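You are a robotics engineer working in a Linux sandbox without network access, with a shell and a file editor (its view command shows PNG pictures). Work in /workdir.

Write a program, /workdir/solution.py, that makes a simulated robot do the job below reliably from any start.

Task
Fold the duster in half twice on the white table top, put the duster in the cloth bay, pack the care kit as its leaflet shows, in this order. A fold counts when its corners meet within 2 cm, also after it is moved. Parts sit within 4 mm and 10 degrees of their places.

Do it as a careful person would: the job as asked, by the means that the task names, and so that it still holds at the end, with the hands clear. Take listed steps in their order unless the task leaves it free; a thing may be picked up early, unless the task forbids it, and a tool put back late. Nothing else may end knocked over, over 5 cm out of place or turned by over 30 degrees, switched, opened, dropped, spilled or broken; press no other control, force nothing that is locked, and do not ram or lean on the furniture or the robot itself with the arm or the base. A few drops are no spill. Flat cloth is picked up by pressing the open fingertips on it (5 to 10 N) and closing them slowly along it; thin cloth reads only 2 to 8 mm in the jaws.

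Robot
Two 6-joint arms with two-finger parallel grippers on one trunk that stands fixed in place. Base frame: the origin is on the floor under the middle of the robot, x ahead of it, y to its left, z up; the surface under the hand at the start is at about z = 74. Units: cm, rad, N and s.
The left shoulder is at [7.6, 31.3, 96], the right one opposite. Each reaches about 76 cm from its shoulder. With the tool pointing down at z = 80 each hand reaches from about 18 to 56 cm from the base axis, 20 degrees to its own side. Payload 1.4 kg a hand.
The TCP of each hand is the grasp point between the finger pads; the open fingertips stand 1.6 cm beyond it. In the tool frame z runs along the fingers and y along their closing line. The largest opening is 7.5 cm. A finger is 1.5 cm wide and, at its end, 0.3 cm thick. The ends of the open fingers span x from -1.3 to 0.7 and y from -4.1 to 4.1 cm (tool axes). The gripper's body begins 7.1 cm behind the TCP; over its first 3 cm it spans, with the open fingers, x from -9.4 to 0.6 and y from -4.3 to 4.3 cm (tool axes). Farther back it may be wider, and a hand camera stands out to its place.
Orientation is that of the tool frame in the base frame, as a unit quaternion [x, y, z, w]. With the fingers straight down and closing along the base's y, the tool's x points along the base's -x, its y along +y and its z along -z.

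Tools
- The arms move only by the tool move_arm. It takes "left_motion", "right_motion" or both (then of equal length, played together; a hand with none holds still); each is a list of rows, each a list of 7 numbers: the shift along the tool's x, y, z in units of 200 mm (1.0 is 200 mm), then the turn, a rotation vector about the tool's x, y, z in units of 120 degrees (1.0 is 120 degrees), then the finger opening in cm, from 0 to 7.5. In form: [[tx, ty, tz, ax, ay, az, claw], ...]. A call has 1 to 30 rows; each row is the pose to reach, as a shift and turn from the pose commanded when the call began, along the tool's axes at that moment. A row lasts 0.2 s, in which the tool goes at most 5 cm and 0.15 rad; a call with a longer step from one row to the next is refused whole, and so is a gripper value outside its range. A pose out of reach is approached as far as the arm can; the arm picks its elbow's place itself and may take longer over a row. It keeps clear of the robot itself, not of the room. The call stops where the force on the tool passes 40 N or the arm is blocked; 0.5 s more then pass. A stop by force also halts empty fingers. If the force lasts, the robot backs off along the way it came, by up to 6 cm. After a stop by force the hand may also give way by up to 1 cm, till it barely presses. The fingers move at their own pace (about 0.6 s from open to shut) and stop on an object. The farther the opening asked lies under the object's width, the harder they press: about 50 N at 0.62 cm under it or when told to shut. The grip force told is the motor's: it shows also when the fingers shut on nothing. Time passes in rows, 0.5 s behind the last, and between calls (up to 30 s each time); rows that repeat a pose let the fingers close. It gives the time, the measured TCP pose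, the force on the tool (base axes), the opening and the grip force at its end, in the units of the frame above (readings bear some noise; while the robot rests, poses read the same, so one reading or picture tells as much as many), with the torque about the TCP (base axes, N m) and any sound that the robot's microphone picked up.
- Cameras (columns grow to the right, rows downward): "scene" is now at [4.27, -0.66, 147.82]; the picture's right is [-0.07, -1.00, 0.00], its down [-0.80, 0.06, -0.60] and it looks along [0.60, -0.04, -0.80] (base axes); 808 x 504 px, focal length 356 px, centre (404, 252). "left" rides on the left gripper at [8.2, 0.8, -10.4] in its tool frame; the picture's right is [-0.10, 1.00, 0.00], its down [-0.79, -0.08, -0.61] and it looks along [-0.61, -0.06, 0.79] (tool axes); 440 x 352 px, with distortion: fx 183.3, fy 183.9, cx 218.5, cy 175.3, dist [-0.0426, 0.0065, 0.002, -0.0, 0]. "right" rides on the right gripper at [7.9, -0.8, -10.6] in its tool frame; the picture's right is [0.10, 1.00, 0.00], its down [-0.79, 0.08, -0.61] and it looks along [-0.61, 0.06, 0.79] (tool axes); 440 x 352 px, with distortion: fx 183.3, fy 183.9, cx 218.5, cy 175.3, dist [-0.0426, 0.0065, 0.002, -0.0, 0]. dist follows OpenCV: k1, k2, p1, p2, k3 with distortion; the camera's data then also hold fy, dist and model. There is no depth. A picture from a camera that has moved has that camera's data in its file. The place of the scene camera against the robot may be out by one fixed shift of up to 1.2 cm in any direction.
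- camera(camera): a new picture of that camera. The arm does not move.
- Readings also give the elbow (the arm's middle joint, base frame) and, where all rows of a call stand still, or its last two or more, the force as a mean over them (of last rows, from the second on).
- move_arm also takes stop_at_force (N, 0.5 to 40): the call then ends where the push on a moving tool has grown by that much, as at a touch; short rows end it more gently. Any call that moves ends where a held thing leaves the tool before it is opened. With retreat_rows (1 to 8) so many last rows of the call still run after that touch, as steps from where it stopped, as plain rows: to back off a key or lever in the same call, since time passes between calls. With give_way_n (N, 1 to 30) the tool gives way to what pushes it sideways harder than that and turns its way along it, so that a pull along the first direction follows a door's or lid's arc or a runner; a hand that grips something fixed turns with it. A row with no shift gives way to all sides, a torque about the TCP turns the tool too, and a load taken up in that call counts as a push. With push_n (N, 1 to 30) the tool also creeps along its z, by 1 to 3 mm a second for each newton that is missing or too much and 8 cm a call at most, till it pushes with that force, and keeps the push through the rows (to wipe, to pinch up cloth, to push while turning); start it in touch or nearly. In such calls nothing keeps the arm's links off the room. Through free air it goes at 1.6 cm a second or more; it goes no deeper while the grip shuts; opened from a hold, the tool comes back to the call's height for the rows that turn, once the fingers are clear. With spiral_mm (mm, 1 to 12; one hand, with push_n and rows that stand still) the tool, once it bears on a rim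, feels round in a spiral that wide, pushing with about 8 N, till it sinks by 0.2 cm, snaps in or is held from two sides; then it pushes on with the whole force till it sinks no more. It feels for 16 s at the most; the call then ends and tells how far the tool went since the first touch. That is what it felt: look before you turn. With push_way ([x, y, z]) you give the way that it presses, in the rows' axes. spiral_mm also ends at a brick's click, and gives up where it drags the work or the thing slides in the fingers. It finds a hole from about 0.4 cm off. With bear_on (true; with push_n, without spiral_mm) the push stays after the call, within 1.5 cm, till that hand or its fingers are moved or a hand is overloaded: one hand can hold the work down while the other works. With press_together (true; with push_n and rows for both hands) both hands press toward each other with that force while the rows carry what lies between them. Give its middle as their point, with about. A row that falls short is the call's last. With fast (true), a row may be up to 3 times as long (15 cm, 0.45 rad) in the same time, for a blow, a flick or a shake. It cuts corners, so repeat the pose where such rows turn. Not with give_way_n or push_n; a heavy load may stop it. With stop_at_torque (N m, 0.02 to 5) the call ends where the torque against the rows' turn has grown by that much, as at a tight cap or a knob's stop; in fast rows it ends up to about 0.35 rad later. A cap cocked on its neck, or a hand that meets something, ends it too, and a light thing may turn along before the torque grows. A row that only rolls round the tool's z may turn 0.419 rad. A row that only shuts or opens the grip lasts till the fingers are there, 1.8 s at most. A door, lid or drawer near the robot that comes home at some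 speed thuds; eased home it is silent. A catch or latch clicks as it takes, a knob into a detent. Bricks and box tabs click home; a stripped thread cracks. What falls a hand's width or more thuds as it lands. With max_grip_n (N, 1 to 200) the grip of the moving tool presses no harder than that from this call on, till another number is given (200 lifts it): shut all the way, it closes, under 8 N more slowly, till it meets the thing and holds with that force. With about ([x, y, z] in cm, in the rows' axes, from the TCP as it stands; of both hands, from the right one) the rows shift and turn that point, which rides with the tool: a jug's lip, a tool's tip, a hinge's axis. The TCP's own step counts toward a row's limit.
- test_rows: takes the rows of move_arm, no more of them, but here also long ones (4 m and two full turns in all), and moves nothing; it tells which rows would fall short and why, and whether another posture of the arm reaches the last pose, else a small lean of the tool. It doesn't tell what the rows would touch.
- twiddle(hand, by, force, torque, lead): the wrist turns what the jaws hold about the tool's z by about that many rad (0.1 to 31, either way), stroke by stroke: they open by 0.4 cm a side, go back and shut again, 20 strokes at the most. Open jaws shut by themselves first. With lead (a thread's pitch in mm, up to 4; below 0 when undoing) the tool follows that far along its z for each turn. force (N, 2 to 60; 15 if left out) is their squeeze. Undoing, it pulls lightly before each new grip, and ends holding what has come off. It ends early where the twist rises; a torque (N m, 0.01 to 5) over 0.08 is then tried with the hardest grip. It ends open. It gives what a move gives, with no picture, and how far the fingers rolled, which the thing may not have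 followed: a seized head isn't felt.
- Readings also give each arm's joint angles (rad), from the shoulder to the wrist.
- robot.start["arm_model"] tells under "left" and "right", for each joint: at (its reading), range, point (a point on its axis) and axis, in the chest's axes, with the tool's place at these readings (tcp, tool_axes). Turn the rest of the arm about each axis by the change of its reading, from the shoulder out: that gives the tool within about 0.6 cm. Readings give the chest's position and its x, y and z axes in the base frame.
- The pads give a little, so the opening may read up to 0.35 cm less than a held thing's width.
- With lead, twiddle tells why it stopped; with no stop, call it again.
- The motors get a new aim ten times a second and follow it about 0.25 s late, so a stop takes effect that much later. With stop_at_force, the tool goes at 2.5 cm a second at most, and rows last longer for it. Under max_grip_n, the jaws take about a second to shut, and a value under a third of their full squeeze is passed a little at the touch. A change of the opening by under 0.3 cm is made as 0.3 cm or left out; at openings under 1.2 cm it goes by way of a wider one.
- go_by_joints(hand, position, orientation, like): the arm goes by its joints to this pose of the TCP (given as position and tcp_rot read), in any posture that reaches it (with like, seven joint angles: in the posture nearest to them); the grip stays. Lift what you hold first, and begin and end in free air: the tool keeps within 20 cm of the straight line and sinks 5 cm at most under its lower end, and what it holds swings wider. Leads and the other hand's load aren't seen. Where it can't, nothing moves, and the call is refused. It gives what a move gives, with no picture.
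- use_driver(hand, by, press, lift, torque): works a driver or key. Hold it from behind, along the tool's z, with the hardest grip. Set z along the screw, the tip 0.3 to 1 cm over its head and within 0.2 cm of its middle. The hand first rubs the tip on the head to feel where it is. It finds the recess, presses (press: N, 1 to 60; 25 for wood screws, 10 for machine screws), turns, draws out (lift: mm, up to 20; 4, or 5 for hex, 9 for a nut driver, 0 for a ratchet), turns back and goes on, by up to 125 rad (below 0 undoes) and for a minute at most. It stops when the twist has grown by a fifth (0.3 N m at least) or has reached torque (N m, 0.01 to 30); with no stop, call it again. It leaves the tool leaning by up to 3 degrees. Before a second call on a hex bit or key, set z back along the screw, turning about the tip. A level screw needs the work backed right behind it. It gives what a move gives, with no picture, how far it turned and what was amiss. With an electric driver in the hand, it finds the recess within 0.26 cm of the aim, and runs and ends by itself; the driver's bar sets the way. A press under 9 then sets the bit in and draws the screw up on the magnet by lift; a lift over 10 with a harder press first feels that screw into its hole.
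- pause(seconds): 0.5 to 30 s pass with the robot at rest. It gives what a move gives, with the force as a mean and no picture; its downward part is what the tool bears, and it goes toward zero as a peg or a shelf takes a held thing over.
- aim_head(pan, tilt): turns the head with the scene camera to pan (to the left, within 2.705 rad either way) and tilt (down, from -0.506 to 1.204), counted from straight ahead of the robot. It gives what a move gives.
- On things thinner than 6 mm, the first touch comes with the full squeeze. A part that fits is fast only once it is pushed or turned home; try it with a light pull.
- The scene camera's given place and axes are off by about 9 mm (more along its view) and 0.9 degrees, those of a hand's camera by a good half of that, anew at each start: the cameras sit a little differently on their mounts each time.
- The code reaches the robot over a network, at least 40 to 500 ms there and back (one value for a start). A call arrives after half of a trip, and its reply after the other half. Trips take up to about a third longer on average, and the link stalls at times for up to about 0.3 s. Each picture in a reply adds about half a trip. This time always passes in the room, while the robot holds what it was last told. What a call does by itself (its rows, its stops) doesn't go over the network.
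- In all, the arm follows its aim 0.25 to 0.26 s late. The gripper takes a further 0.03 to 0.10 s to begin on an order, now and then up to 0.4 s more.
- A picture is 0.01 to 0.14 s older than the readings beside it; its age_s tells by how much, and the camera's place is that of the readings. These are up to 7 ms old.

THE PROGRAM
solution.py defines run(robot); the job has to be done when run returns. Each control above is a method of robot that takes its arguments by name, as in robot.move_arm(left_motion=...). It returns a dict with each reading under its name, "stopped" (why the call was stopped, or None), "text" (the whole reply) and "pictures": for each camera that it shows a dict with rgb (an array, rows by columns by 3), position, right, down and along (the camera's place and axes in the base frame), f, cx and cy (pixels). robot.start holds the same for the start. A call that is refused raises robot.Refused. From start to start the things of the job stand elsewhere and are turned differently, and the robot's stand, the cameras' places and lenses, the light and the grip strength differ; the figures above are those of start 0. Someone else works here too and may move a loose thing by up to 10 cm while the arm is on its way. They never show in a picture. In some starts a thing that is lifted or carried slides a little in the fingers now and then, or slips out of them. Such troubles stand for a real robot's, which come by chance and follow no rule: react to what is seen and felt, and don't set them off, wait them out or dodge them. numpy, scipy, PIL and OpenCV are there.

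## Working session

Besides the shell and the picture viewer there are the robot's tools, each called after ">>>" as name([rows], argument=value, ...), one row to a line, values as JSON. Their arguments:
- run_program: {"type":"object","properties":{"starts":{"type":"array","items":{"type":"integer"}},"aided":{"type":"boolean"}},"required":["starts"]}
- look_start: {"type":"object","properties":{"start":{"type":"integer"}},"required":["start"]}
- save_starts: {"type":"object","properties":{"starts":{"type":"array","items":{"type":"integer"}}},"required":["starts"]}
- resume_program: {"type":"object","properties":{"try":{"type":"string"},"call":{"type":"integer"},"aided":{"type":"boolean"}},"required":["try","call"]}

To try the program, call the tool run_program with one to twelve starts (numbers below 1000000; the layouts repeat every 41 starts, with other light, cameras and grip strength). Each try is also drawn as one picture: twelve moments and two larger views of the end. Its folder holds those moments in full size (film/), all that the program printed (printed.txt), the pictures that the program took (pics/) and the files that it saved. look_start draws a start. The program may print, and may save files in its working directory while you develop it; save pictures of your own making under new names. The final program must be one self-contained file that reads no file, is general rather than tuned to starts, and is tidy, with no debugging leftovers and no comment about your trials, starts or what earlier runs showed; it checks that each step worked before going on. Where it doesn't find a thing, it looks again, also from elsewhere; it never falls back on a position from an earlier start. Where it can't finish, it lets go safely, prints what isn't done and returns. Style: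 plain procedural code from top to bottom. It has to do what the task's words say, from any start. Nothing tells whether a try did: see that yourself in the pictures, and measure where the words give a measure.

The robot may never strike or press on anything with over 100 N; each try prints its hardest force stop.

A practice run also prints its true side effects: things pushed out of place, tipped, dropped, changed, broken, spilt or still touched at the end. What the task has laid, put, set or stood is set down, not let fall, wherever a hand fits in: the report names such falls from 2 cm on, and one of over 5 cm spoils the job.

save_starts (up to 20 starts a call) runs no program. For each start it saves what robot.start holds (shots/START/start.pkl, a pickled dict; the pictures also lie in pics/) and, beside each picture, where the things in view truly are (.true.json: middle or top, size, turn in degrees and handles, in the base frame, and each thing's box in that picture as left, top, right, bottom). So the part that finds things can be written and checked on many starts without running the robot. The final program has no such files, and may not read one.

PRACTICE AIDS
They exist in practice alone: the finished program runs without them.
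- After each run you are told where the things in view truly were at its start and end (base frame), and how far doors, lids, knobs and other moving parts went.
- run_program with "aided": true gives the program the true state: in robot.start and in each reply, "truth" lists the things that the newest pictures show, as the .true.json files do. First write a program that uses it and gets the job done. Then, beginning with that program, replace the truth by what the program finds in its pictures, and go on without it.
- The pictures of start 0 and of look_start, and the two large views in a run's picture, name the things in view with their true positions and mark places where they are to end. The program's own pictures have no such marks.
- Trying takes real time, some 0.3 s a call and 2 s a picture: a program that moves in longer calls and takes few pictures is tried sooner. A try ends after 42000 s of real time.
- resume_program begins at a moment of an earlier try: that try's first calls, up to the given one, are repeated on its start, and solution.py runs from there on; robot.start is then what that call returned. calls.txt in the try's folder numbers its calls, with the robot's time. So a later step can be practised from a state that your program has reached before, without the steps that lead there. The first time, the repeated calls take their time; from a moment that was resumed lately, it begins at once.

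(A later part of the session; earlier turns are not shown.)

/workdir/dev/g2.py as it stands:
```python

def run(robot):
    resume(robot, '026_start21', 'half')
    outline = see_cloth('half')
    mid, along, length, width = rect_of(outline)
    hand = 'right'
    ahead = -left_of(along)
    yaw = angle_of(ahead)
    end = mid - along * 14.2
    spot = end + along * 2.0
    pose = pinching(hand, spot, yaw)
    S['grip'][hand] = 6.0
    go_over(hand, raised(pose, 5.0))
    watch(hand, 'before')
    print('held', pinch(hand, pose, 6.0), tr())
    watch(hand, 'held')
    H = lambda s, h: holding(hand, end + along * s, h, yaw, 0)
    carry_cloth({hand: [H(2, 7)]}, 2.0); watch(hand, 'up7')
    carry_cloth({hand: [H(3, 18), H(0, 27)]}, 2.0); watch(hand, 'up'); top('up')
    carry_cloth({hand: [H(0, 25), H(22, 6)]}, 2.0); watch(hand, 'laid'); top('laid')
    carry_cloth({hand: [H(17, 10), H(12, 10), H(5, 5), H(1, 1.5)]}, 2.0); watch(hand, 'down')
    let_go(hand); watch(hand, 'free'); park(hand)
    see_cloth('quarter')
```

```bash
cd /workdir/dev; cat f_run.py l2.py mk.sh build.py; cat dbg2.py dbg3.py dbg4.py
```

```text
# ---------------------------------------------------------------- the job

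CLOTH_STEPS = 90


def start_again(outline):
    """Forgets the folds that have gone wrong, and notes a place where the duster has a free corner."""
    middle, angle, length, width = rectangle_of(outline)
    print("REJECTED", S["folds"], dists())  # DEV
    if S["folds"] == 1:
        S["trailing"] = middle + left_of(heading(angle)) * width / 2 - heading(angle) * length / 2
    else:
        S["trailing"] = open_corner(outline)["tip"]
    was_strip = S["folds"] == 1 and abs(angle) > 1.1 and length > 27 and width < 18
    S.update(folds=0, chance=0.0)
    if was_strip:
        unfold(outline)


def work_on_duster(outline, losses):
    """Makes the next step with the duster as it lies. Tells whether it lies folded in the bay."""
    folds, (middle, angle, _, _) = S["folds"] * (losses < 4 and not S["askew"]), rectangle_of(outline)
    if folds == 3 and is_in_bay(outline) and is_square(outline) and layers_meet({"right": open_corner(outline)}, 2.0):
        return True
    if folds == 2 and is_square(outline):
        stow(outline)
    elif folds == 1 and is_strip(outline):
        (turn_strip if abs(angle) > 0.2 or middle[0] < 44 else second_fold)(outline)
    elif S["folds"]:
        start_again(outline)
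    else:
        S["chance"] += 0.5
        spread_more(outline, S["chance"] + 4 * losses)
    return False


def fold_and_stow():
    """Works on the duster, looking at it before each step, till it lies folded in the bay."""
    S.update({"dice": np.random.default_rng(0), "folds": 0, "askew": False, "chance": 0.0, "last step": "", "trailing": S["zone"]})
    losses = 0
    for _ in range(CLOTH_STEPS):
        try:
            withdraw()
            outline = see_cloth("loop")
            note_duster(outline)
            each_round(outline)  # DEV
            if work_on_duster(outline, losses):
                S["duster"] = None
                return
            losses = 0
        except LostHold:
            lost()  # DEV
            lay_aside()
            losses += 1
    raise Failed("the duster does not lie folded in the cloth bay")


def get_ready():
    """Finds everything and makes room for the work."""
    survey_things(calibrate())
    S["caddy's first y"] = S["caddy"][0][1]
    choose_zone()
    park(*SIDE)
    note_duster(see_cloth())
    bring_pockets_in_reach()
    park(*SIDE)


def put_caddy_back():
    slide_caddy_sideways(S["caddy's first y"])


def free_hands():
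    """After a step that could not be finished: lowers what a hand still holds till it rests, lets go and withdraws."""
    note(S["robot"].pause(seconds=0.5))
    resync(*SIDE)
    for hand in SIDE:
        if S["grip"][hand] < 0.5 and gap(hand) > 0.07:
            straight(hand, at(S["aim"][hand][0], TABLE_Z + 3), step=0.5, stop_at_force=6)
            set_grip([hand], [min(gap(hand) + 2, OPEN)] * 4)
            straight(hand, *raised(S["aim"][hand], 8.0))
    park(*SIDE)


def attempt(what, step, *arguments):
    """Makes a step of the job. If it fails, frees the hands and says so. Tells whether it is done."""
    try:
        step(*arguments)
        return True
    except (Failed, S["robot"].Refused) as reason:
        print(f"Not done: {what} ({reason}).")
        free_hands()
        return False


def run(robot):
    begin(robot)
    if not attempt("the whole job", get_ready):
        return
    attempt("making room for the duster", clear_zone)
    attempt("folding the duster and putting it in the cloth bay", fold_and_stow)
    for name in 2 * list(PARTS):
        if name not in S["packed"]:
            attempt(f"packing the part '{name}'", pack, name)
    attempt("putting the caddy back", put_caddy_back)
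    park(*SIDE)
    print("In the cloth bay:", "the folded duster." if S["duster"] is None else "nothing.", "Packed:", ", ".join(S["packed"]))

def lost():
    import traceback, sys
    print('LOST', gap('left'), gap('right'), [f.name for f in traceback.extract_tb(sys.exc_info()[2])][1:])

def each_round(outline):
    pickle.dump((outline, tr(), gauge()), open('o%03d.pkl' % _N[0], 'wb'))
    _, angle, _, _ = rectangle_of(outline)
    if S['last']['time'] > S.setdefault('limit', S['last']['time'] + LIMIT) + 300 * (S['folds'] > 0 and not S['askew']): raise Failed('time')
    if S['folds'] == 1 and abs(angle) <= 0.2: print('TURNED', strip_err(heading(angle + math.pi / 2))); mark('turned%d' % _N[0])
    if S['folds'] == 2: mark('packet%d' % _N[0]); print('PACKET')
    if S['folds'] == 3: mark('bay%d' % _N[0]); q = in_caddy_frame(outline) - [BAY_X, 0]; print('INBAY', is_in_bay(outline), q.min(0), q.max(0))

def checked(hand, view, corners, seen, tip):
    S['far'] = corners
    if S['folds'] == 1: S.pop('layers', None)
    sample_view(view, 'chk%d%s' % (S['folds'], hand), heading(S.get('open corner', 0) - math.pi / 4))
    print('MEASURE', S['folds'], hand, seen and '%.1f %.1f' % (norm(tip - seen['tip']), norm(tip - corners[hand]['tip'])))

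def oracle(meet):
    if S['folds'] == 1: print('FOLDED', strip_err(heading(0)), meet)
    print('VERDICT', S['folds'], meet, dists())
    return meet

LIMIT = 850
#!/bin/bash
cd /workdir/dev; cat a_core.py b_cal.py c_see.py d_parts.py e_cloth.py f_run.py dbg2.py dbg3.py dbg4.py "$@" > ../solution.py; python3 -m pyflakes ../solution.py 2>/dev/null | grep -v redefinition | head; python3 -c "import ast;ast.parse(open('../solution.py').read())"
"""builds the final solution.py"""
import re,ast
s=''.join(open('/workdir/dev/%s.py'%f).read() for f in 'a_core b_cal c_see d_parts e_cloth f_run'.split())
s=''.join(l for l in s.splitlines(True) if not l.rstrip().endswith('# DEV'))
s=re.sub(r'see_cloth\((tag=)?"\w*"\)','see_cloth()',s)
tree=ast.parse(s)
for n in tree.body:
    for name in [n.name] if hasattr(n,'name') else [t.id for x in getattr(n,'targets',[]) for t in ast.walk(x) if isinstance(t,ast.Name)]:
        if len(re.findall(r'\b%s\b'%name,s))<2 and name!='run': print('unused',name)
open('/workdir/solution.py','w').write(s); print(len(s.splitlines()),'lines; longest',max(map(len,s.splitlines())))


import pickle, builtins
_LOGF=open('log.txt','w')
def print(*a):
    builtins.print('%6.1f'%S.get('last',{}).get('time',0),*a,file=_LOGF); _LOGF.flush()
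np.set_printoptions(suppress=True,precision=2,linewidth=200)
d=math.radians
_N=[0]
TN={'pot':'touch up pot','tin':'green beeswax tin','bottle':'worktop oil bottle','cork':'cork block',**{c:c+' filler stick' for c in ("black", "brown", "yellow", "white")}}
def tr():
    t=S.get('truth',{}).get('duster')
    return t and (t['own_corners'],t['lies_open'],t['top_z'])
def keep(cam,tag,pts=(),shapes=(),k=1):
    _N[0]+=1
    im=cv2.resize(cam['rgb'][:,:,::-1],None,fx=k,fy=k,interpolation=cv2.INTER_CUBIC).copy()
    for p in pts:
        u=(project(cam,p)+.5)*k-.5; cv2.drawMarker(im,(int(round(u[0])),int(round(u[1]))),(255,0,0),cv2.MARKER_CROSS,9,1)
    for sh,pose in shapes:
        _,px,_,ok=edges_seen(sh,cam,pose[0][None],pose[1])
        for u in (px[ok]+.5)*k-.5: cv2.circle(im,(int(round(u[0])),int(round(u[1]))),0,(255,255,0),-1)
    cv2.imwrite(f's{_N[0]:03d}_{tag}.png',im if cam['name']=='scene' else im[::-1,::-1])
def snap(name='scene',tag=''):
    c=picture(name); keep(c,name+tag); print('snap',_N[0],name,tag,tr()); return c
def st(h,tag=''):
    l=S['last']; print(tag,h,'p',S['pose'][h][0],'aim',S['aim'][h][0],'F',l[h+'_ft_force'],'T',l[h+'_wrist_torque'],'gap',l[h+'_finger_gap'],l[h+'_gripper_force'],l['stopped'])
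def top(tag='',cam=None,pts=(),k=7,c=None):
    cam=cam or picture('scene'); _N[0]+=1
    c=c if c is not None else S['zone']['middle']
    x1,y1=c[0]+25,c[1]+25
    X,Y=np.meshgrid(x1-np.arange(50*k)/k,y1-np.arange(50*k)/k,indexing='ij')
    im=sample(cam['rgb'],project(cam,np.stack([X,Y,0*X+74.2],-1)))[:,:,::-1].copy()
    t=S['truth'].get('duster')
    if t:
        for i,q in enumerate(t['own_corners']): cv2.putText(im,str(i),(int((y1-q[1])*k)-4,int((x1-q[0])*k)+4),0,0.5,(255,0,0),1)
    for q in pts: cv2.drawMarker(im,(int((y1-q[1])*k),int((x1-q[0])*k)),(0,160,0),cv2.MARKER_CROSS,9,1)
    cv2.imwrite(f's{_N[0]:03d}_{tag}.png',im)
    print('top',_N[0],tag,tr())
    return cam
def dist():
    if not tr(): return
    C=np.array(tr()[0]); print('   dist',[round(norm(C[i]-C[j]),1) for i,j in((0,1),(1,2),(2,3),(3,0),(0,2),(1,3))])
def dump(tag):
    pickle.dump({k:v for k,v in S.items() if k not in('robot','last')},open(f'state_{tag}.pkl','wb'))

def top(tag='',cam=None,outline=None,k=6,c=None,pts=()):
    cam=cam or picture('scene'); _N[0]+=1
    c=c if c is not None else S['zone']+[14,0]
    x1,y1=c[0]+24,c[1]+25
    X,Y=np.meshgrid(x1-np.arange(48*k)/k,y1-np.arange(50*k)/k,indexing='ij')
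    im=sample(cam['rgb'],project(cam,np.stack([X,Y,0*X+74.2],-1)))[:,:,::-1].copy()
    px=lambda q:(int((y1-q[1])*k),int((x1-q[0])*k))
    t=S['truth'].get('duster'); off=gauge()
    if t:
        for i,q in enumerate(t['own_corners']):
            u=px(np.array(q[:2])+off); cv2.putText(im,str(i),(u[0]-4,u[1]+4),0,0.45,(255,0,0),1)
    if outline is not None:
        for q in corners_of(outline):
            if q['flaw']<1.5: cv2.line(im,px(q['tip']-q['inward']*2.5),px(q['tip']-q['inward']*1),(0,160,0) if q['flaw']<1 else (0,0,255),2)
    for q in pts: cv2.drawMarker(im,px(q),(0,160,0),cv2.MARKER_CROSS,9,1)
    cv2.imwrite(f's{_N[0]:03d}_T{tag}.png',im)
    print('top',_N[0],tag,tr(),'area',outline is not None and round(area_of(outline)), dists())
    return cam
def gauge():
    t=S['truth'].get('care kit caddy')
    if t and 'gauge' not in S: S['gauge']=S['caddy'][0][:2]-t['centre'][:2]
    return S.get('gauge',np.zeros(2))
def dists():
    if not tr(): return
    C=np.array(tr()[0]); return [round(norm(C[i]-C[j]),1) for i,j in((0,1),(1,2),(2,3),(3,0),(0,2),(1,3))]
def near_corner(p):
    if not tr(): return
    E=np.array(tr()[0])[:,:2]+gauge()-p; i=int(np.linalg.norm(E,axis=1).argmin()); return i,E[i].round(1)
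def resume(robot,run,tag):
    begin(robot); keepers={k:S[k] for k in('robot','last')}
    S.update(pickle.load(open(f'/workdir/runs/{run}/state_{tag}.pkl','rb'))); S.update(keepers); note(robot.start)
def mark(tag):
    note(S['robot'].pause(seconds=0.5)); dump(tag); print('MARK',tag)
def watch(hand, tag):
    keep(look(hand), hand + '_' + tag.replace(' ', '')); print(tag, tr(), dists(), gap(hand), 'tip', tip_of(hand))
def pairs(ahead):
    if not tr(): return
    C=np.array(tr()[0]); A=np.array([[*ahead,0],[*left_of(ahead),0],[0,0,1]]); m=C.mean(0); m[2]=74
    return 'in frame', ((C-m)@A.T).round(1).tolist()
def variant():
    import os
    for k in range(1000):
        try: os.mkdir(f'/tmp/variant/{k}'); return k
        except FileExistsError: pass
def set_layers(outline):
    if not tr(): return
    C=np.array(tr()[0]); o=np.argsort(C[:,0]); far,near=list(o[2:]),list(o[:2])
    mate={f:next((n for n in near if (n-f)%2),near[0]) for f in far}
    far.sort(key=lambda f:C[f,2]+C[mate[f],2])
    S['layers']=[far[0],far[1],mate[far[1]],mate[far[0]]]
def layers(ahead):
    if not tr() or 'layers' not in S: return
    S['truth']={t['name']:t for t in S['last'].get('truth',[])} if S['last'].get('truth') and 0 else S['truth']
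    C=np.array(tr()[0])[S['layers']]; A=np.array([[*ahead,0],[*left_of(ahead),0],[0,0,1]])
    return ' '.join('(%.1f %.1f %.1f)'%tuple(v) for v in ((C-C[0])@A.T)[1:])+' max %.1f'%max(dists())
def sample_view(view,tag,ahead):
    _N[0]+=1
    pickle.dump(dict(view={k:view.get(k) for k in('pose','f','c','dist','rgb','name','gap','tool')},truth=tr(),gauge=gauge(),
        S={k:v for k,v in S.items() if k in('fix','own gripper','caddy','table','parts','layers','open corner','zone','far','pose','felt table')}),open(f'v{_N[0]:03d}_{tag}.pkl','wb'))
    keep(view,tag); print(tag.upper(),layers(ahead))
def strip_err(ahead):
    if not tr(): return
    C=np.array(tr()[0]); A=np.array([[*ahead,0],[*left_of(ahead),0],[0,0,1]]); Q=(C-C.mean(0))@A.T
    o=np.argsort(-Q[:,1]); out=[]
    for pair in (o[:2],o[2:]):
        b,t=sorted(pair,key=lambda i:C[i,2]); out.append('(%.1f %.1f %.1f)'%tuple(Q[t]-Q[b]))
    return ' '.join(out)
def side_view(hand,corner,ahead,yaw,pitch,tag):
    S['grip'][hand]=OPEN
    R=tool(yaw,pitch); cam=R@np.array([8.0,0,-12.1])
    ok=travel({hand:[holding(hand,corner+heading(yaw)*(1.5),2.6,R)]})
    view=look(hand); S['far']=(corner,ahead); sample_view(view,tag,ahead)
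def samples1(end,ahead):
    S.pop('layers',None); S['ahead']=ahead
    watch('left','released'); watch('right','released'); print('FOLDED',strip_err(ahead))
def samples2(end,ahead,width):
    S['ahead']=ahead
    watch('left','released'); print('RELEASED',layers(ahead))
def ironed(hand,tip,outward):
    play([{hand:(S['aim'][hand][0]-at(outward*3.0,0),S['aim'][hand][1],OPEN)}]*4)
    view=look(hand); S['far']=(tip,outward); sample_view(view,('one' if S['folds']==1 else 'two')+hand,S['ahead'])
    print('IRONED',hand,strip_err(S['ahead']) if S['folds']==1 else layers(S['ahead']), 'moved', near_corner(tip))

def uvz(p):
    O, U = S['frame']
    q = np.atleast_2d(p) - at(O, 74)
    return np.stack([q[:, :2] @ U, q[:, :2] @ -left_of(U), q[:, 2]], 1).round(1).tolist()

def state(tag):
    if not tr(): return
    C = np.array(tr()[0])[S['layers']] + at(gauge(), 0)
    print(tag, uvz(C), 'L', uvz(tip_of('left')), gap('left'), 'max', max(dists()))

def set_layers(U):
    C = np.array(tr()[0]); o = np.argsort(C[:, :2] @ U); far, near = list(o[2:]), list(o[:2])
    mate = {f: next((n for n in near if (n - f) % 2), near[0]) for f in far}
    far.sort(key=lambda f: C[f, 2] + C[mate[f], 2])
    S['layers'] = [far[0], far[1], mate[far[1]], mate[far[0]]]

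def samples2(tag, O=None, U=None):
    keep(look('left'), 'f2' + tag)
    if O is not None:
        S['frame'] = (O, U); set_layers(U)
    state(tag.upper())

def packet_views(outline):
    middle, diagonal = diagonal_of(outline)
    U = heading(S['open corner'] + math.pi / 4); V = -left_of(U); S['far'] = (middle, diagonal, outline)
    S['grip']['left'] = OPEN
    for k, (tag, u, v, z, yaw, pitch) in enumerate((('pktop', 3, 0, 6.5, 0, 0.15), ('pklow', 3.5, 1, 2.8, 0, 0.45), ('pkcorner', 5.4, 5.4, 3, -0.785, 0.15))):
        pose = holding('left', middle + u * U + v * V, z, tool(angle_of(-U) + yaw, pitch))
        if clearance(placed(hand_points(OPEN), pose), obstacles(('duster',))) > 0.5:
            travel({'left': [pose]}) if k else go_over('left', pose)
            sample_view(look('left'), tag, U)
    withdraw(['left'])

def samples1(end, ahead):
    S.pop('layers', None); S['ahead'] = ahead; S['far'] = (end, ahead)
    S['grip'].update(left=OPEN, right=OPEN)
    travel(facing(end, ahead, 25, [(2, 4.0)] * 2))
    for hand in SIDE: sample_view(look(hand), 'one' + hand, ahead)
    print('FOLDED', strip_err(ahead))


def hanging(tag, hands):
    keep(picture('scene'), 'hang' + tag)
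    if tr():
        C = np.array(tr()[0]) + at(gauge(), 0)
        print('HANG', tag, len(hands), 'below', (tip_of(list(hands)[0])[2] - C[:, 2]).round(1), dists())

def patted(tag, corners):
    return
    for hand in corners:
        keep(look(hand), 'pat' + tag + hand)
        print('   pat', tag, hand, tip_of(hand) - at(corners[hand]['tip'], 74), S['last'][hand + '_ft_force'],
              tr() and [(np.array(c) + at(gauge() - corners[hand]['tip'], -74)).round(1).tolist() for c in tr()[0] if norm(c[:2] - corners[hand]['tip']) < 9])

def samples3(tag):
    for hand in SIDE: keep(look(hand), 'sq' + tag + hand)
    print('SQ', tag, layers(heading(0)), gap('left'), gap('right'), tip_of('left'), tip_of('right'), tr() and tr()[0][S['layers'][0]])

def tent(tag, ahead):
    sample_view(look('left'), 'tent' + tag, ahead) if tag == 'raised' else keep(look('left'), 'tent' + tag)
    if tag in ('raised', 'up'): keep(look('right'), 'tentR' + tag)
    if tr():
        A = np.array([[*ahead, 0], [*-left_of(ahead), 0], [0, 0, 1]]); O = at(tip_of('left')[:2], 74)
        C = np.array(tr()[0])[S['layers']] + at(gauge(), 0)
        print('TENT', tag, 'top/bottom', ((C[2:] - O) @ A.T).round(1).tolist(), 'tipz %.2f' % (tip_of('left')[2] - 74), 'K', ((tip_of('right') - O) @ A.T).round(1), 'F', S['last']['left_ft_force'][2], gap('left'), gap('right'), 'far', C[0].round(1))

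def near_corner3(p):
    if not tr(): return
    E = np.array(tr()[0]) + at(gauge(), 0) - p; i = int(np.linalg.norm(E, axis=1).argmin()); return i, E[i].round(1).tolist()
```

```bash
cd /workdir/sim; cat cl.py g1.py g2.py; cat ../dev/mock.py ../dev/t14.py ../dev/ed.py
```

```text
"""Own small cloth model (pinned vertices instead of fingers), cm outside."""
import mujoco, numpy as np, cv2, math, time
from scipy.spatial.transform import Rotation as Ro
mujoco.set_mju_user_warning(lambda s: None)
N=17; L=28.5; H=L/(N-1)
IJ=np.array([(i,j) for i in range(N) for j in range(N)]); MAT=IJ*H-L/2
def tris(i0=0,i1=N-1,j0=0,j1=N-1):
    T=[]
    for i in range(i0,i1):
        for j in range(j0,j1):
            a,b,c,e=i*N+j,(i+1)*N+j,(i+1)*N+j+1,i*N+j+1
            T+=[(a,b,c),(a,c,e)] if not ALT or (i+j)%2==0 else [(a,b,e),(b,c,e)]
    return np.array(T)
ALT=False
CORN=[0,(N-1)*N,N*N-1,N-1]
def build(young=3e4,dt=0.004,mu=0.6,mut=0.4,damp=1.5,imp=0.95,r=0.001):
    m0=0.02/N/N
    bodies=''.join(f'<body name="v{k}" pos="{x/100} {y/100} 0"><joint type="slide" axis="1 0 0"/><joint type="slide" axis="0 1 0"/><joint type="slide" axis="0 0 1"/><inertial pos="0 0 0" mass="{m0}" diaginertia="1e-9 1e-9 1e-9"/></body>' for k,(x,y) in enumerate(MAT))
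    def flex(name,T,inner):
        ids,loc=np.unique(T,return_inverse=True)
        return f'<flex name="{name}" dim="2" radius="{r}" body="{" ".join("v%d"%i for i in ids)}" vertex="{"0 0 0 "*len(ids)}" element="{" ".join(map(str,loc.ravel()))}">{inner}</flex>'
    fl=flex('c',tris(),f'<contact contype="0" conaffinity="0" selfcollide="none" internal="false"/><elasticity young="{young}" poisson="0" thickness="0.001" elastic2d="bend"/>')
    for k,(a,b) in enumerate([(0,0),(0,8),(8,0),(8,8)]):
        fl+=flex(f'p{k}',tris(a,a+8,b,b+8),f'<contact selfcollide="auto" internal="false" condim="3" friction="{mu}" solref="0.01 1" solimp="0.9 0.95 0.001"/>')
    eq=''.join(f'<connect body1="v{k}" anchor="0 0 0" active="false" solref="0.008 1" solimp="0.99 0.99 0.001"/>' for k in range(N*N))
    x=f'''<mujoco><option timestep="{dt}" integrator="Euler" solver="CG" iterations="30" tolerance="1e-7" jacobian="sparse"/><size memory="300M"/>
<worldbody><geom type="plane" size="2 2 .1" friction="{mut}" priority="1" solref="0.01 1"/>{bodies}</worldbody><deformable>{fl}</deformable>
<equality>{eq}<flex flex="c" solref="{2*dt} 1" solimp="{imp} {imp} 0.001"/></equality></mujoco>'''
    m=mujoco.MjModel.from_xml_string(x); m.dof_damping[:]=damp*m0
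    return m
def tool(yaw=0,pitch=0,roll=0): return Ro.from_euler('ZYX',[yaw,-pitch,roll]).as_matrix()   # x heading, y closing, z up
class Sim:
    def __init__(s,**kw): s.m=build(**kw); s.d=mujoco.MjData(s.m); s.h={}; s.set(np.c_[MAT,np.full(N*N,.1)])
    def set(s,X):
        mujoco.mj_resetData(s.m,s.d); s.d.qpos[:]=((X-np.c_[MAT,np.zeros(N*N)])/100).ravel(); s.h={}
    @property
    def X(s): return s.d.qpos.reshape(-1,3)*100+np.c_[MAT,np.zeros(N*N)]
    def apply(s):
        s.d.eq_active[:N*N]=0
        for g in s.h.values():
            s.d.eq_active[g['ids']]=1; s.m.eq_data[g['ids'],3:6]=(g['p']+g['loc']@tool(*g['a']).T)/100
    def wait(s,t):
        s.apply(); mujoco.mj_step(s.m,s.d,max(1,int(round(t/s.m.opt.timestep))))
        if not np.abs(s.d.qvel).max()<30: raise RuntimeError('blown')
    def grip(s,hand,spot,yaw,w=5.4,all_layers=False):
        X=s.X; p=np.array([*spot,0.]); Q=(X-p)@tool(yaw)
        near=(np.abs(Q[:,0])<1.05)&(np.abs(Q[:,1])<w/2+.5)
        if not near.any(): return False
        if not all_layers:
            k=np.nonzero(near)[0]; seed=k[np.argmax(Q[k,2]-0.25*np.abs(Q[k,1]))]
            near&=np.linalg.norm(MAT-MAT[seed],axis=1)<w/2+1.6
        ids=np.nonzero(near)[0]; q=Q[ids]; mid=(q[:,1].max()+q[:,1].min())/2; mid=q[np.argmin(np.abs(q[:,1]-mid)),1]
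        u=q[:,1]-mid; half=np.abs(u).max()
        g=s.h[hand]=dict(ids=ids,p=p,a=np.array([yaw,0.,0.]),loc=q)
        for th in np.linspace(0,1.45,40):
            f=th/1.45; g['loc']=np.c_[q[:,0],mid*(1-f)+u*np.cos(th),q[:,2]*(1-f)+.15*f+(half-np.abs(u))*np.sin(th)]; s.wait(.016)
        return True
    def move(s,ways,v=15.,hook=None):
        """ways: hand -> list of (x,y,z,yaw[,pitch[,roll]])"""
        for goals in zip(*ways.values()):
            G={h:np.r_[g,np.zeros(6-len(g))] for h,g in zip(ways,goals)}; A={h:np.r_[s.h[h]['p'],s.h[h]['a']] for h in ways}
            T=max(max(np.linalg.norm((G[h]-A[h])[:3])/v,np.abs(G[h]-A[h])[3:].max()/(v/12)) for h in ways); n=max(1,int(T/.008))
            for k in range(1,n+1):
                for h in ways: c=A[h]+(G[h]-A[h])*k/n; s.h[h]['p'],s.h[h]['a']=c[:3],c[3:]
                s.wait(.008)
            if hook: hook()
    def drop(s,*hands):
        for h in hands or list(s.h): s.h.pop(h)
        s.wait(.6)
T=tris()
def mask(X,k=4):
    lo=X[:,:2].min(0)-2; P=((X[:,:2]-lo)*k*16).astype(np.int32); im=np.zeros((int(np.ptp(X[:,1])*k)+4*k,int(np.ptp(X[:,0])*k)+4*k),np.uint8)
    for t in P[T]: cv2.fillConvexPoly(im,t,1,8,4)
    return im,lo
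def opened(X): return mask(X)[0].sum()/16/(L+.25)**2
def draw(X,view='top',k=3.5,size=170,tag='',marks=()):
    A={'top':[[0,-1,0],[-1,0,0],[0,0,1]],'front':[[0,-1,0],[0,0,-1],[-1,0,0]],'side':[[1,0,0],[0,0,-1],[0,-1,0]]}[view]
    Q=X@np.array(A,float).T; c=(Q.max(0)+Q.min(0))/2; Q=Q-c; im=np.full((size,size,3),225,np.uint8); P=Q[:,:2]*k+size/2
    n=np.cross(Q[T[:,1]]-Q[T[:,0]],Q[T[:,2]]-Q[T[:,0]]); n/=np.linalg.norm(n,axis=1,keepdims=True)
    for t in np.argsort(Q[T][:,:,2].mean(1)):
        sh=.45+.55*abs(n[t]@[.3,.3,.9]); col=np.array((40,130,235) if n[t,2]<0 else (200,150,70))*sh
        cv2.fillConvexPoly(im,(P[T[t]]*16).astype(np.int32),col.tolist(),8,4)
    for i,c_ in enumerate(CORN): cv2.putText(im,str(i),(int(P[c_,0])-4,int(P[c_,1])+4),0,.4,(0,0,0),1)
    for q in marks:
        u=((np.array([q[0],q[1],q[2] if len(q)>2 else 0.])@np.array(A,float).T-c)[:2]*k+size/2).astype(int); cv2.drawMarker(im,tuple(map(int,u)),(0,140,0),0,7,1)
    cv2.putText(im,tag,(2,11),0,.38,(0,0,200),1); im[-1]=im[:,-1]=0
    return im
def sheet(rows,f='/tmp/m.png'):
    R=[np.hstack(r) for r in rows]; W=max(r.shape[1] for r in R); cv2.imwrite(f,np.vstack([np.pad(r,((0,0),(0,W-r.shape[1]),(0,0))) for r in R]))
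import cl, numpy as np, math, sys, time
from multiprocessing import Pool
from f2s import ideal, score
N=cl.N; L=cl.L; H=cl.H
def flat_grip(s,hand,cols,depth=2.6):
    X=s.X; ids=np.array([i*N+j for c in cols for i in (c,N-1-c) for j in (N-2,N-1)])
    p=np.array([X[ids,0].mean(),X[ids,1].max()-depth,.25])
    s.h[hand]=dict(ids=ids,p=p,a=np.zeros(3),loc=X[ids]-p); return p
WAYS={'low':[(0.5,1.2,40),(3,4,70),(8,6,100),(14,6.5,120),(19,5,127)],
 'mid':[(0.5,1.2,40),(2,5,60),(6,9,80),(12,10,100),(18,7.5,120)],
 'high':[(0.5,1.2,40),(2,6,60),(6,11,70),(11,14,85),(15,11,100),(19,7,120)]}
def job(a):
    young,cols,kind=a; X=ideal(young); s=cl.Sim(young=young,mu=1.0,mut=0.7); s.set(X); s.wait(.1); pics=[]
    sh=lambda t='',v='top':pics.append(cl.draw(s.X,v,k=4.5,size=140,tag=t))
    p=flat_grip(s,'a',cols); inset=p[0]-X[N-1,0]
    tgt=lambda: s.X[[0,(N-1)*N],:2].mean(0)
    s.move({'a':[(p[0],p[1]-g,z,0,0,math.radians(f)) for g,z,f in WAYS[kind]]},10,hook=lambda:sh())
    sh('','front')
    for r,z in [(3,3.5),(0.8,1.9),(0,1.3)]:
        t=tgt(); s.move({'a':[(t[0]+inset,t[1]+2.9+r,z,0,0,math.radians(135))]},6)
    sh('down'); s.drop(); s.wait(.3); sc=score(s.X); sh('%.1f %.1f %.1f'%sc); pics[-6]=cv(pics[-6],f'{young:.0e} {cols} {kind}')
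    return pics[-6:]
def cv(im,t):
    import cv2; cv2.putText(im,t,(2,11),0,.38,(0,0,200),1); return im
if __name__=='__main__':
    t=time.time()
    args=[(y,c,k) for k in WAYS for c in((1,2),(2,3),(3,4)) for y in(6e4,1.6e5)]
    with Pool(2) as P: out=P.map(job,args)
    cl.sheet([out[i]+out[i+1] for i in range(0,len(out),2)]); print(time.time()-t)
import cl, numpy as np, math, sys, time
from multiprocessing import Pool
from f2s import ideal, score
from g1 import cv
N=cl.N; L=cl.L; H=cl.H
np.set_printoptions(precision=1,suppress=True,linewidth=200)
def crease_grip(s,hand,rows):
    X=s.X; ids=np.array([i*N+j for i in (7,8,9) for j in rows])
    p=np.array([-2.3,X[ids,1].mean(),.2])
    s.h[hand]=dict(ids=ids,p=p,a=np.zeros(3),loc=X[ids]-p); s.move({hand:[(p[0],p[1],.5,0,1.5,0)]},10); return p
def job(a):
    young,(din,fw,z,pitch,yaw,roll)=a; X=ideal(young); s=cl.Sim(young=young,mu=1.0,mut=0.7); s.set(X); s.wait(.1); pics=[]
    sh=lambda t='',v='top':pics.append(cl.draw(s.X,v,k=4.5,size=150,tag=t))
    p=crease_grip(s,'k',(N-2,N-3))
    way=[(p[0]-din*f*f,p[1]-fw*f*f,.5+(z-.5)*f,yaw*f,1.5+(pitch-1.5)*f,roll*f) for f in (.4,.7,1)]
    s.move({'k':way},8); s.wait(.2); sh(f'{young:.0e} {a[1]}'); 
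    Y=s.X.copy(); Z=Y.copy(); Z[:,1]*=-1; pics.append(cl.draw(Z,'side',k=8,size=150))
    bot=Y[[i*N+N-1 for i in range(6)]]-X[N-1]
    txt=f'{young:.0e} {a[1]} hem x {bot[:,0]} y {bot[[0,3],1]} z {bot[:,2]} far {(Y-X)[0,:2]}'
    s.move({'k':way[1::-1]+[(p[0],p[1],.5,0,1.5,0),(p[0],p[1],.3,0,.6,0)]},8); s.drop(); sh('back'); Y=s.X
    return pics,txt+f' back {(Y-X)[N-1,:2]} pair {(Y[N*N-1]-Y[N-1])[:2]} {(Y[(N-1)*N]-Y[0])[:2]}'
if __name__=='__main__':
    t=time.time()
    args=[(y,k) for k in((1.5,1,6,1.5,0,0),(3,1.5,8,1.5,0,0),(4,2,10,1.5,0,0),(2.5,4,7,1.5,0,0),(3,1.5,8,1.0,0,0),(4,5,8,1.5,-.4,0)) for y in(6e4,1.6e5,4e5)]
    with Pool(2) as P: out=P.map(job,args)
    for o in out: print(o[1])
    cl.sheet([out[i][0]+out[i+1][0]+out[i+2][0] for i in range(0,len(out),3)]); print(time.time()-t)
"""Ideal arms without cloth, to run code paths offline. usage: from mock import *; M=load(run,tag)"""
import os,pickle,glob,importlib.util,numpy as np,math,sys
from scipy.spatial.transform import Rotation
def load(run,tag):
    os.makedirs('/tmp/mock',exist_ok=True); os.chdir('/tmp/mock')
    spec=importlib.util.spec_from_file_location('sol','/workdir/solution.py'); M=importlib.util.module_from_spec(spec); spec.loader.exec_module(M)
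    import builtins; M.print=builtins.print
    S=M.S; S.update(pickle.load(open(f'/workdir/runs/{run}/state_{tag}.pkl','rb')))
    class Robot:
        class Refused(Exception): pass
        def __init__(s): s.pose=dict(S['sent']); s.gap={h:7.5 for h in M.SIDE}; s.t=0; s.low=9
        def reply(s,text=''):
            r={'time':s.t,'stopped':None,'text':text}
            for h,(p,R) in s.pose.items():
                r.update({h+'_position':p,h+'_tcp_rot':Rotation.from_matrix(R).as_quat(),h+'_finger_gap':max(s.gap[h],0.2),h+'_ft_force':[0,0,7.],h+'_wrist_torque':[0,0,0.],h+'_gripper_force':0})
            return r
        def move_arm(s,**k):
            for h in M.SIDE:
                rows=k.get(h+'_motion')
                if not rows: continue
                assert len(rows)<=30
                p0=s.pose[h]; last=p0
                for i,r in enumerate(rows):
                    p=M.chain(p0,(np.array(r[:3])*20,M.rot(np.array(r[3:6])*math.radians(120))))
                    assert M.norm(p[0]-last[0])<=(15 if k.get('fast') else 5) and M.norm(M.rotvec(last[1].T@p[1]))<=0.15,(h,i,M.norm(p[0]-last[0]),M.norm(M.rotvec(last[1].T@p[1])))
                    q=M.joints_for(h,*p); m=np.minimum(q-M.LOW,M.HIGH-q)
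                    if m.min()<0: print('LIMIT',h,p[0].round(1),m.round(2),[f.name for f in __import__('traceback').extract_stack()][-6:-2])
                    last=p
                s.pose[h]=last; s.gap[h]=rows[-1][6]; n=len(rows)
            s.t+=0.2*n+0.8
            return s.reply()
        def test_rows(s,**k): return s.reply()
        def pause(s,seconds): return s.reply()
    S['robot']=Robot(); M.note(S['robot'].reply())
    V={h:pickle.load(open(glob.glob(f'/workdir/runs/081_start19/v*_one{h}.pkl')[0],'rb'))['view'] for h in M.SIDE}
    def picture(name):
        if name=='scene': return dict(V['left'],name='scene')
        return dict(V[name],pose=M.chain(S['pose'][name],S['fix'][name]['mount']),tool=S['pose'][name],gap=M.gap(name))
    M.picture=picture
    M.corner_in=lambda view,corner,reach,z=0:dict(corner,blunt=False,fit=.8)
    return M
def outline_of(M,middle,angle,length,width):
    c=np.array([[1,1],[-1,1],[-1,-1],[1,-1],[1,1]])*[length/2,width/2]@M.rot([0,0,angle])[:2,:2].T+middle
    return np.vstack([np.linspace(a,b,round(M.norm(b-a)/0.25),endpoint=False) for a,b in zip(c,c[1:])])
from mock import *
M=load('128_start14','half'); S=M.S; M.print=lambda *a:None
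M.layers_meet=lambda c,*a:M.corner_views(c) and True; M.top=lambda *a,**k:None; M.mark=lambda t:None
S.update({'dice': np.random.default_rng(0), 'askew': False, 'folds': 0, 'chance': 0.0, 'last step': '', 'trailing': S['zone']})
z=S['zone']; M.tr=lambda:([[0,0,74],[1,0,74],[0,1,74],[0,0,74.2]],1,1)
def step(*a):
    M.withdraw(); t=S['robot'].t; r=M.work_on_duster(outline_of(M,*a),0); print(a[1:],r,S['last step'],S['folds'],round(S['robot'].t-t))
M.see_cloth=lambda tag='':outline_of(M,z+[12,0],1.4,30,10)
step(z+[14,0],1.5,20,10)
step(z+[18,0],0.8,22,22)
step(z+[12,0],1.57,29,20)
step(z+[16,0],1.57,29,28.8)
step(np.array([36,0.5]),1.57,29,14.5)
step(z+[21,1],0,29,14.5)
step(np.array([36,0.5]),0,14.6,14.5)
step(M.placed(np.array([M.BAY_X,0,0]),S['caddy'])[:2],0,14.6,14.5)
S['folds']=1; S['askew']=True
step(np.array([36,0.5]),1.57,29,14.5)
def sub(f,a,b,n=1):
    s=open('/workdir/dev/'+f).read(); assert s.count(a)>=1,(f,a); open('/workdir/dev/'+f,'w').write(s.replace(a,b) if n==0 else s.replace(a,b,n))
def func(f,name,new):
    """replaces the top-level function name by new text"""
    import re
    s=open('/workdir/dev/'+f).read(); i=s.index('def '+name+'(')
    m=re.search(r'\n\n\n(?=\S)',s[i:]); j=i+m.start() if m else len(s)
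    open('/workdir/dev/'+f,'w').write(s[:i]+new.strip('\n')+s[j:] if new.strip() else s[:i]+s[j+3:])
```

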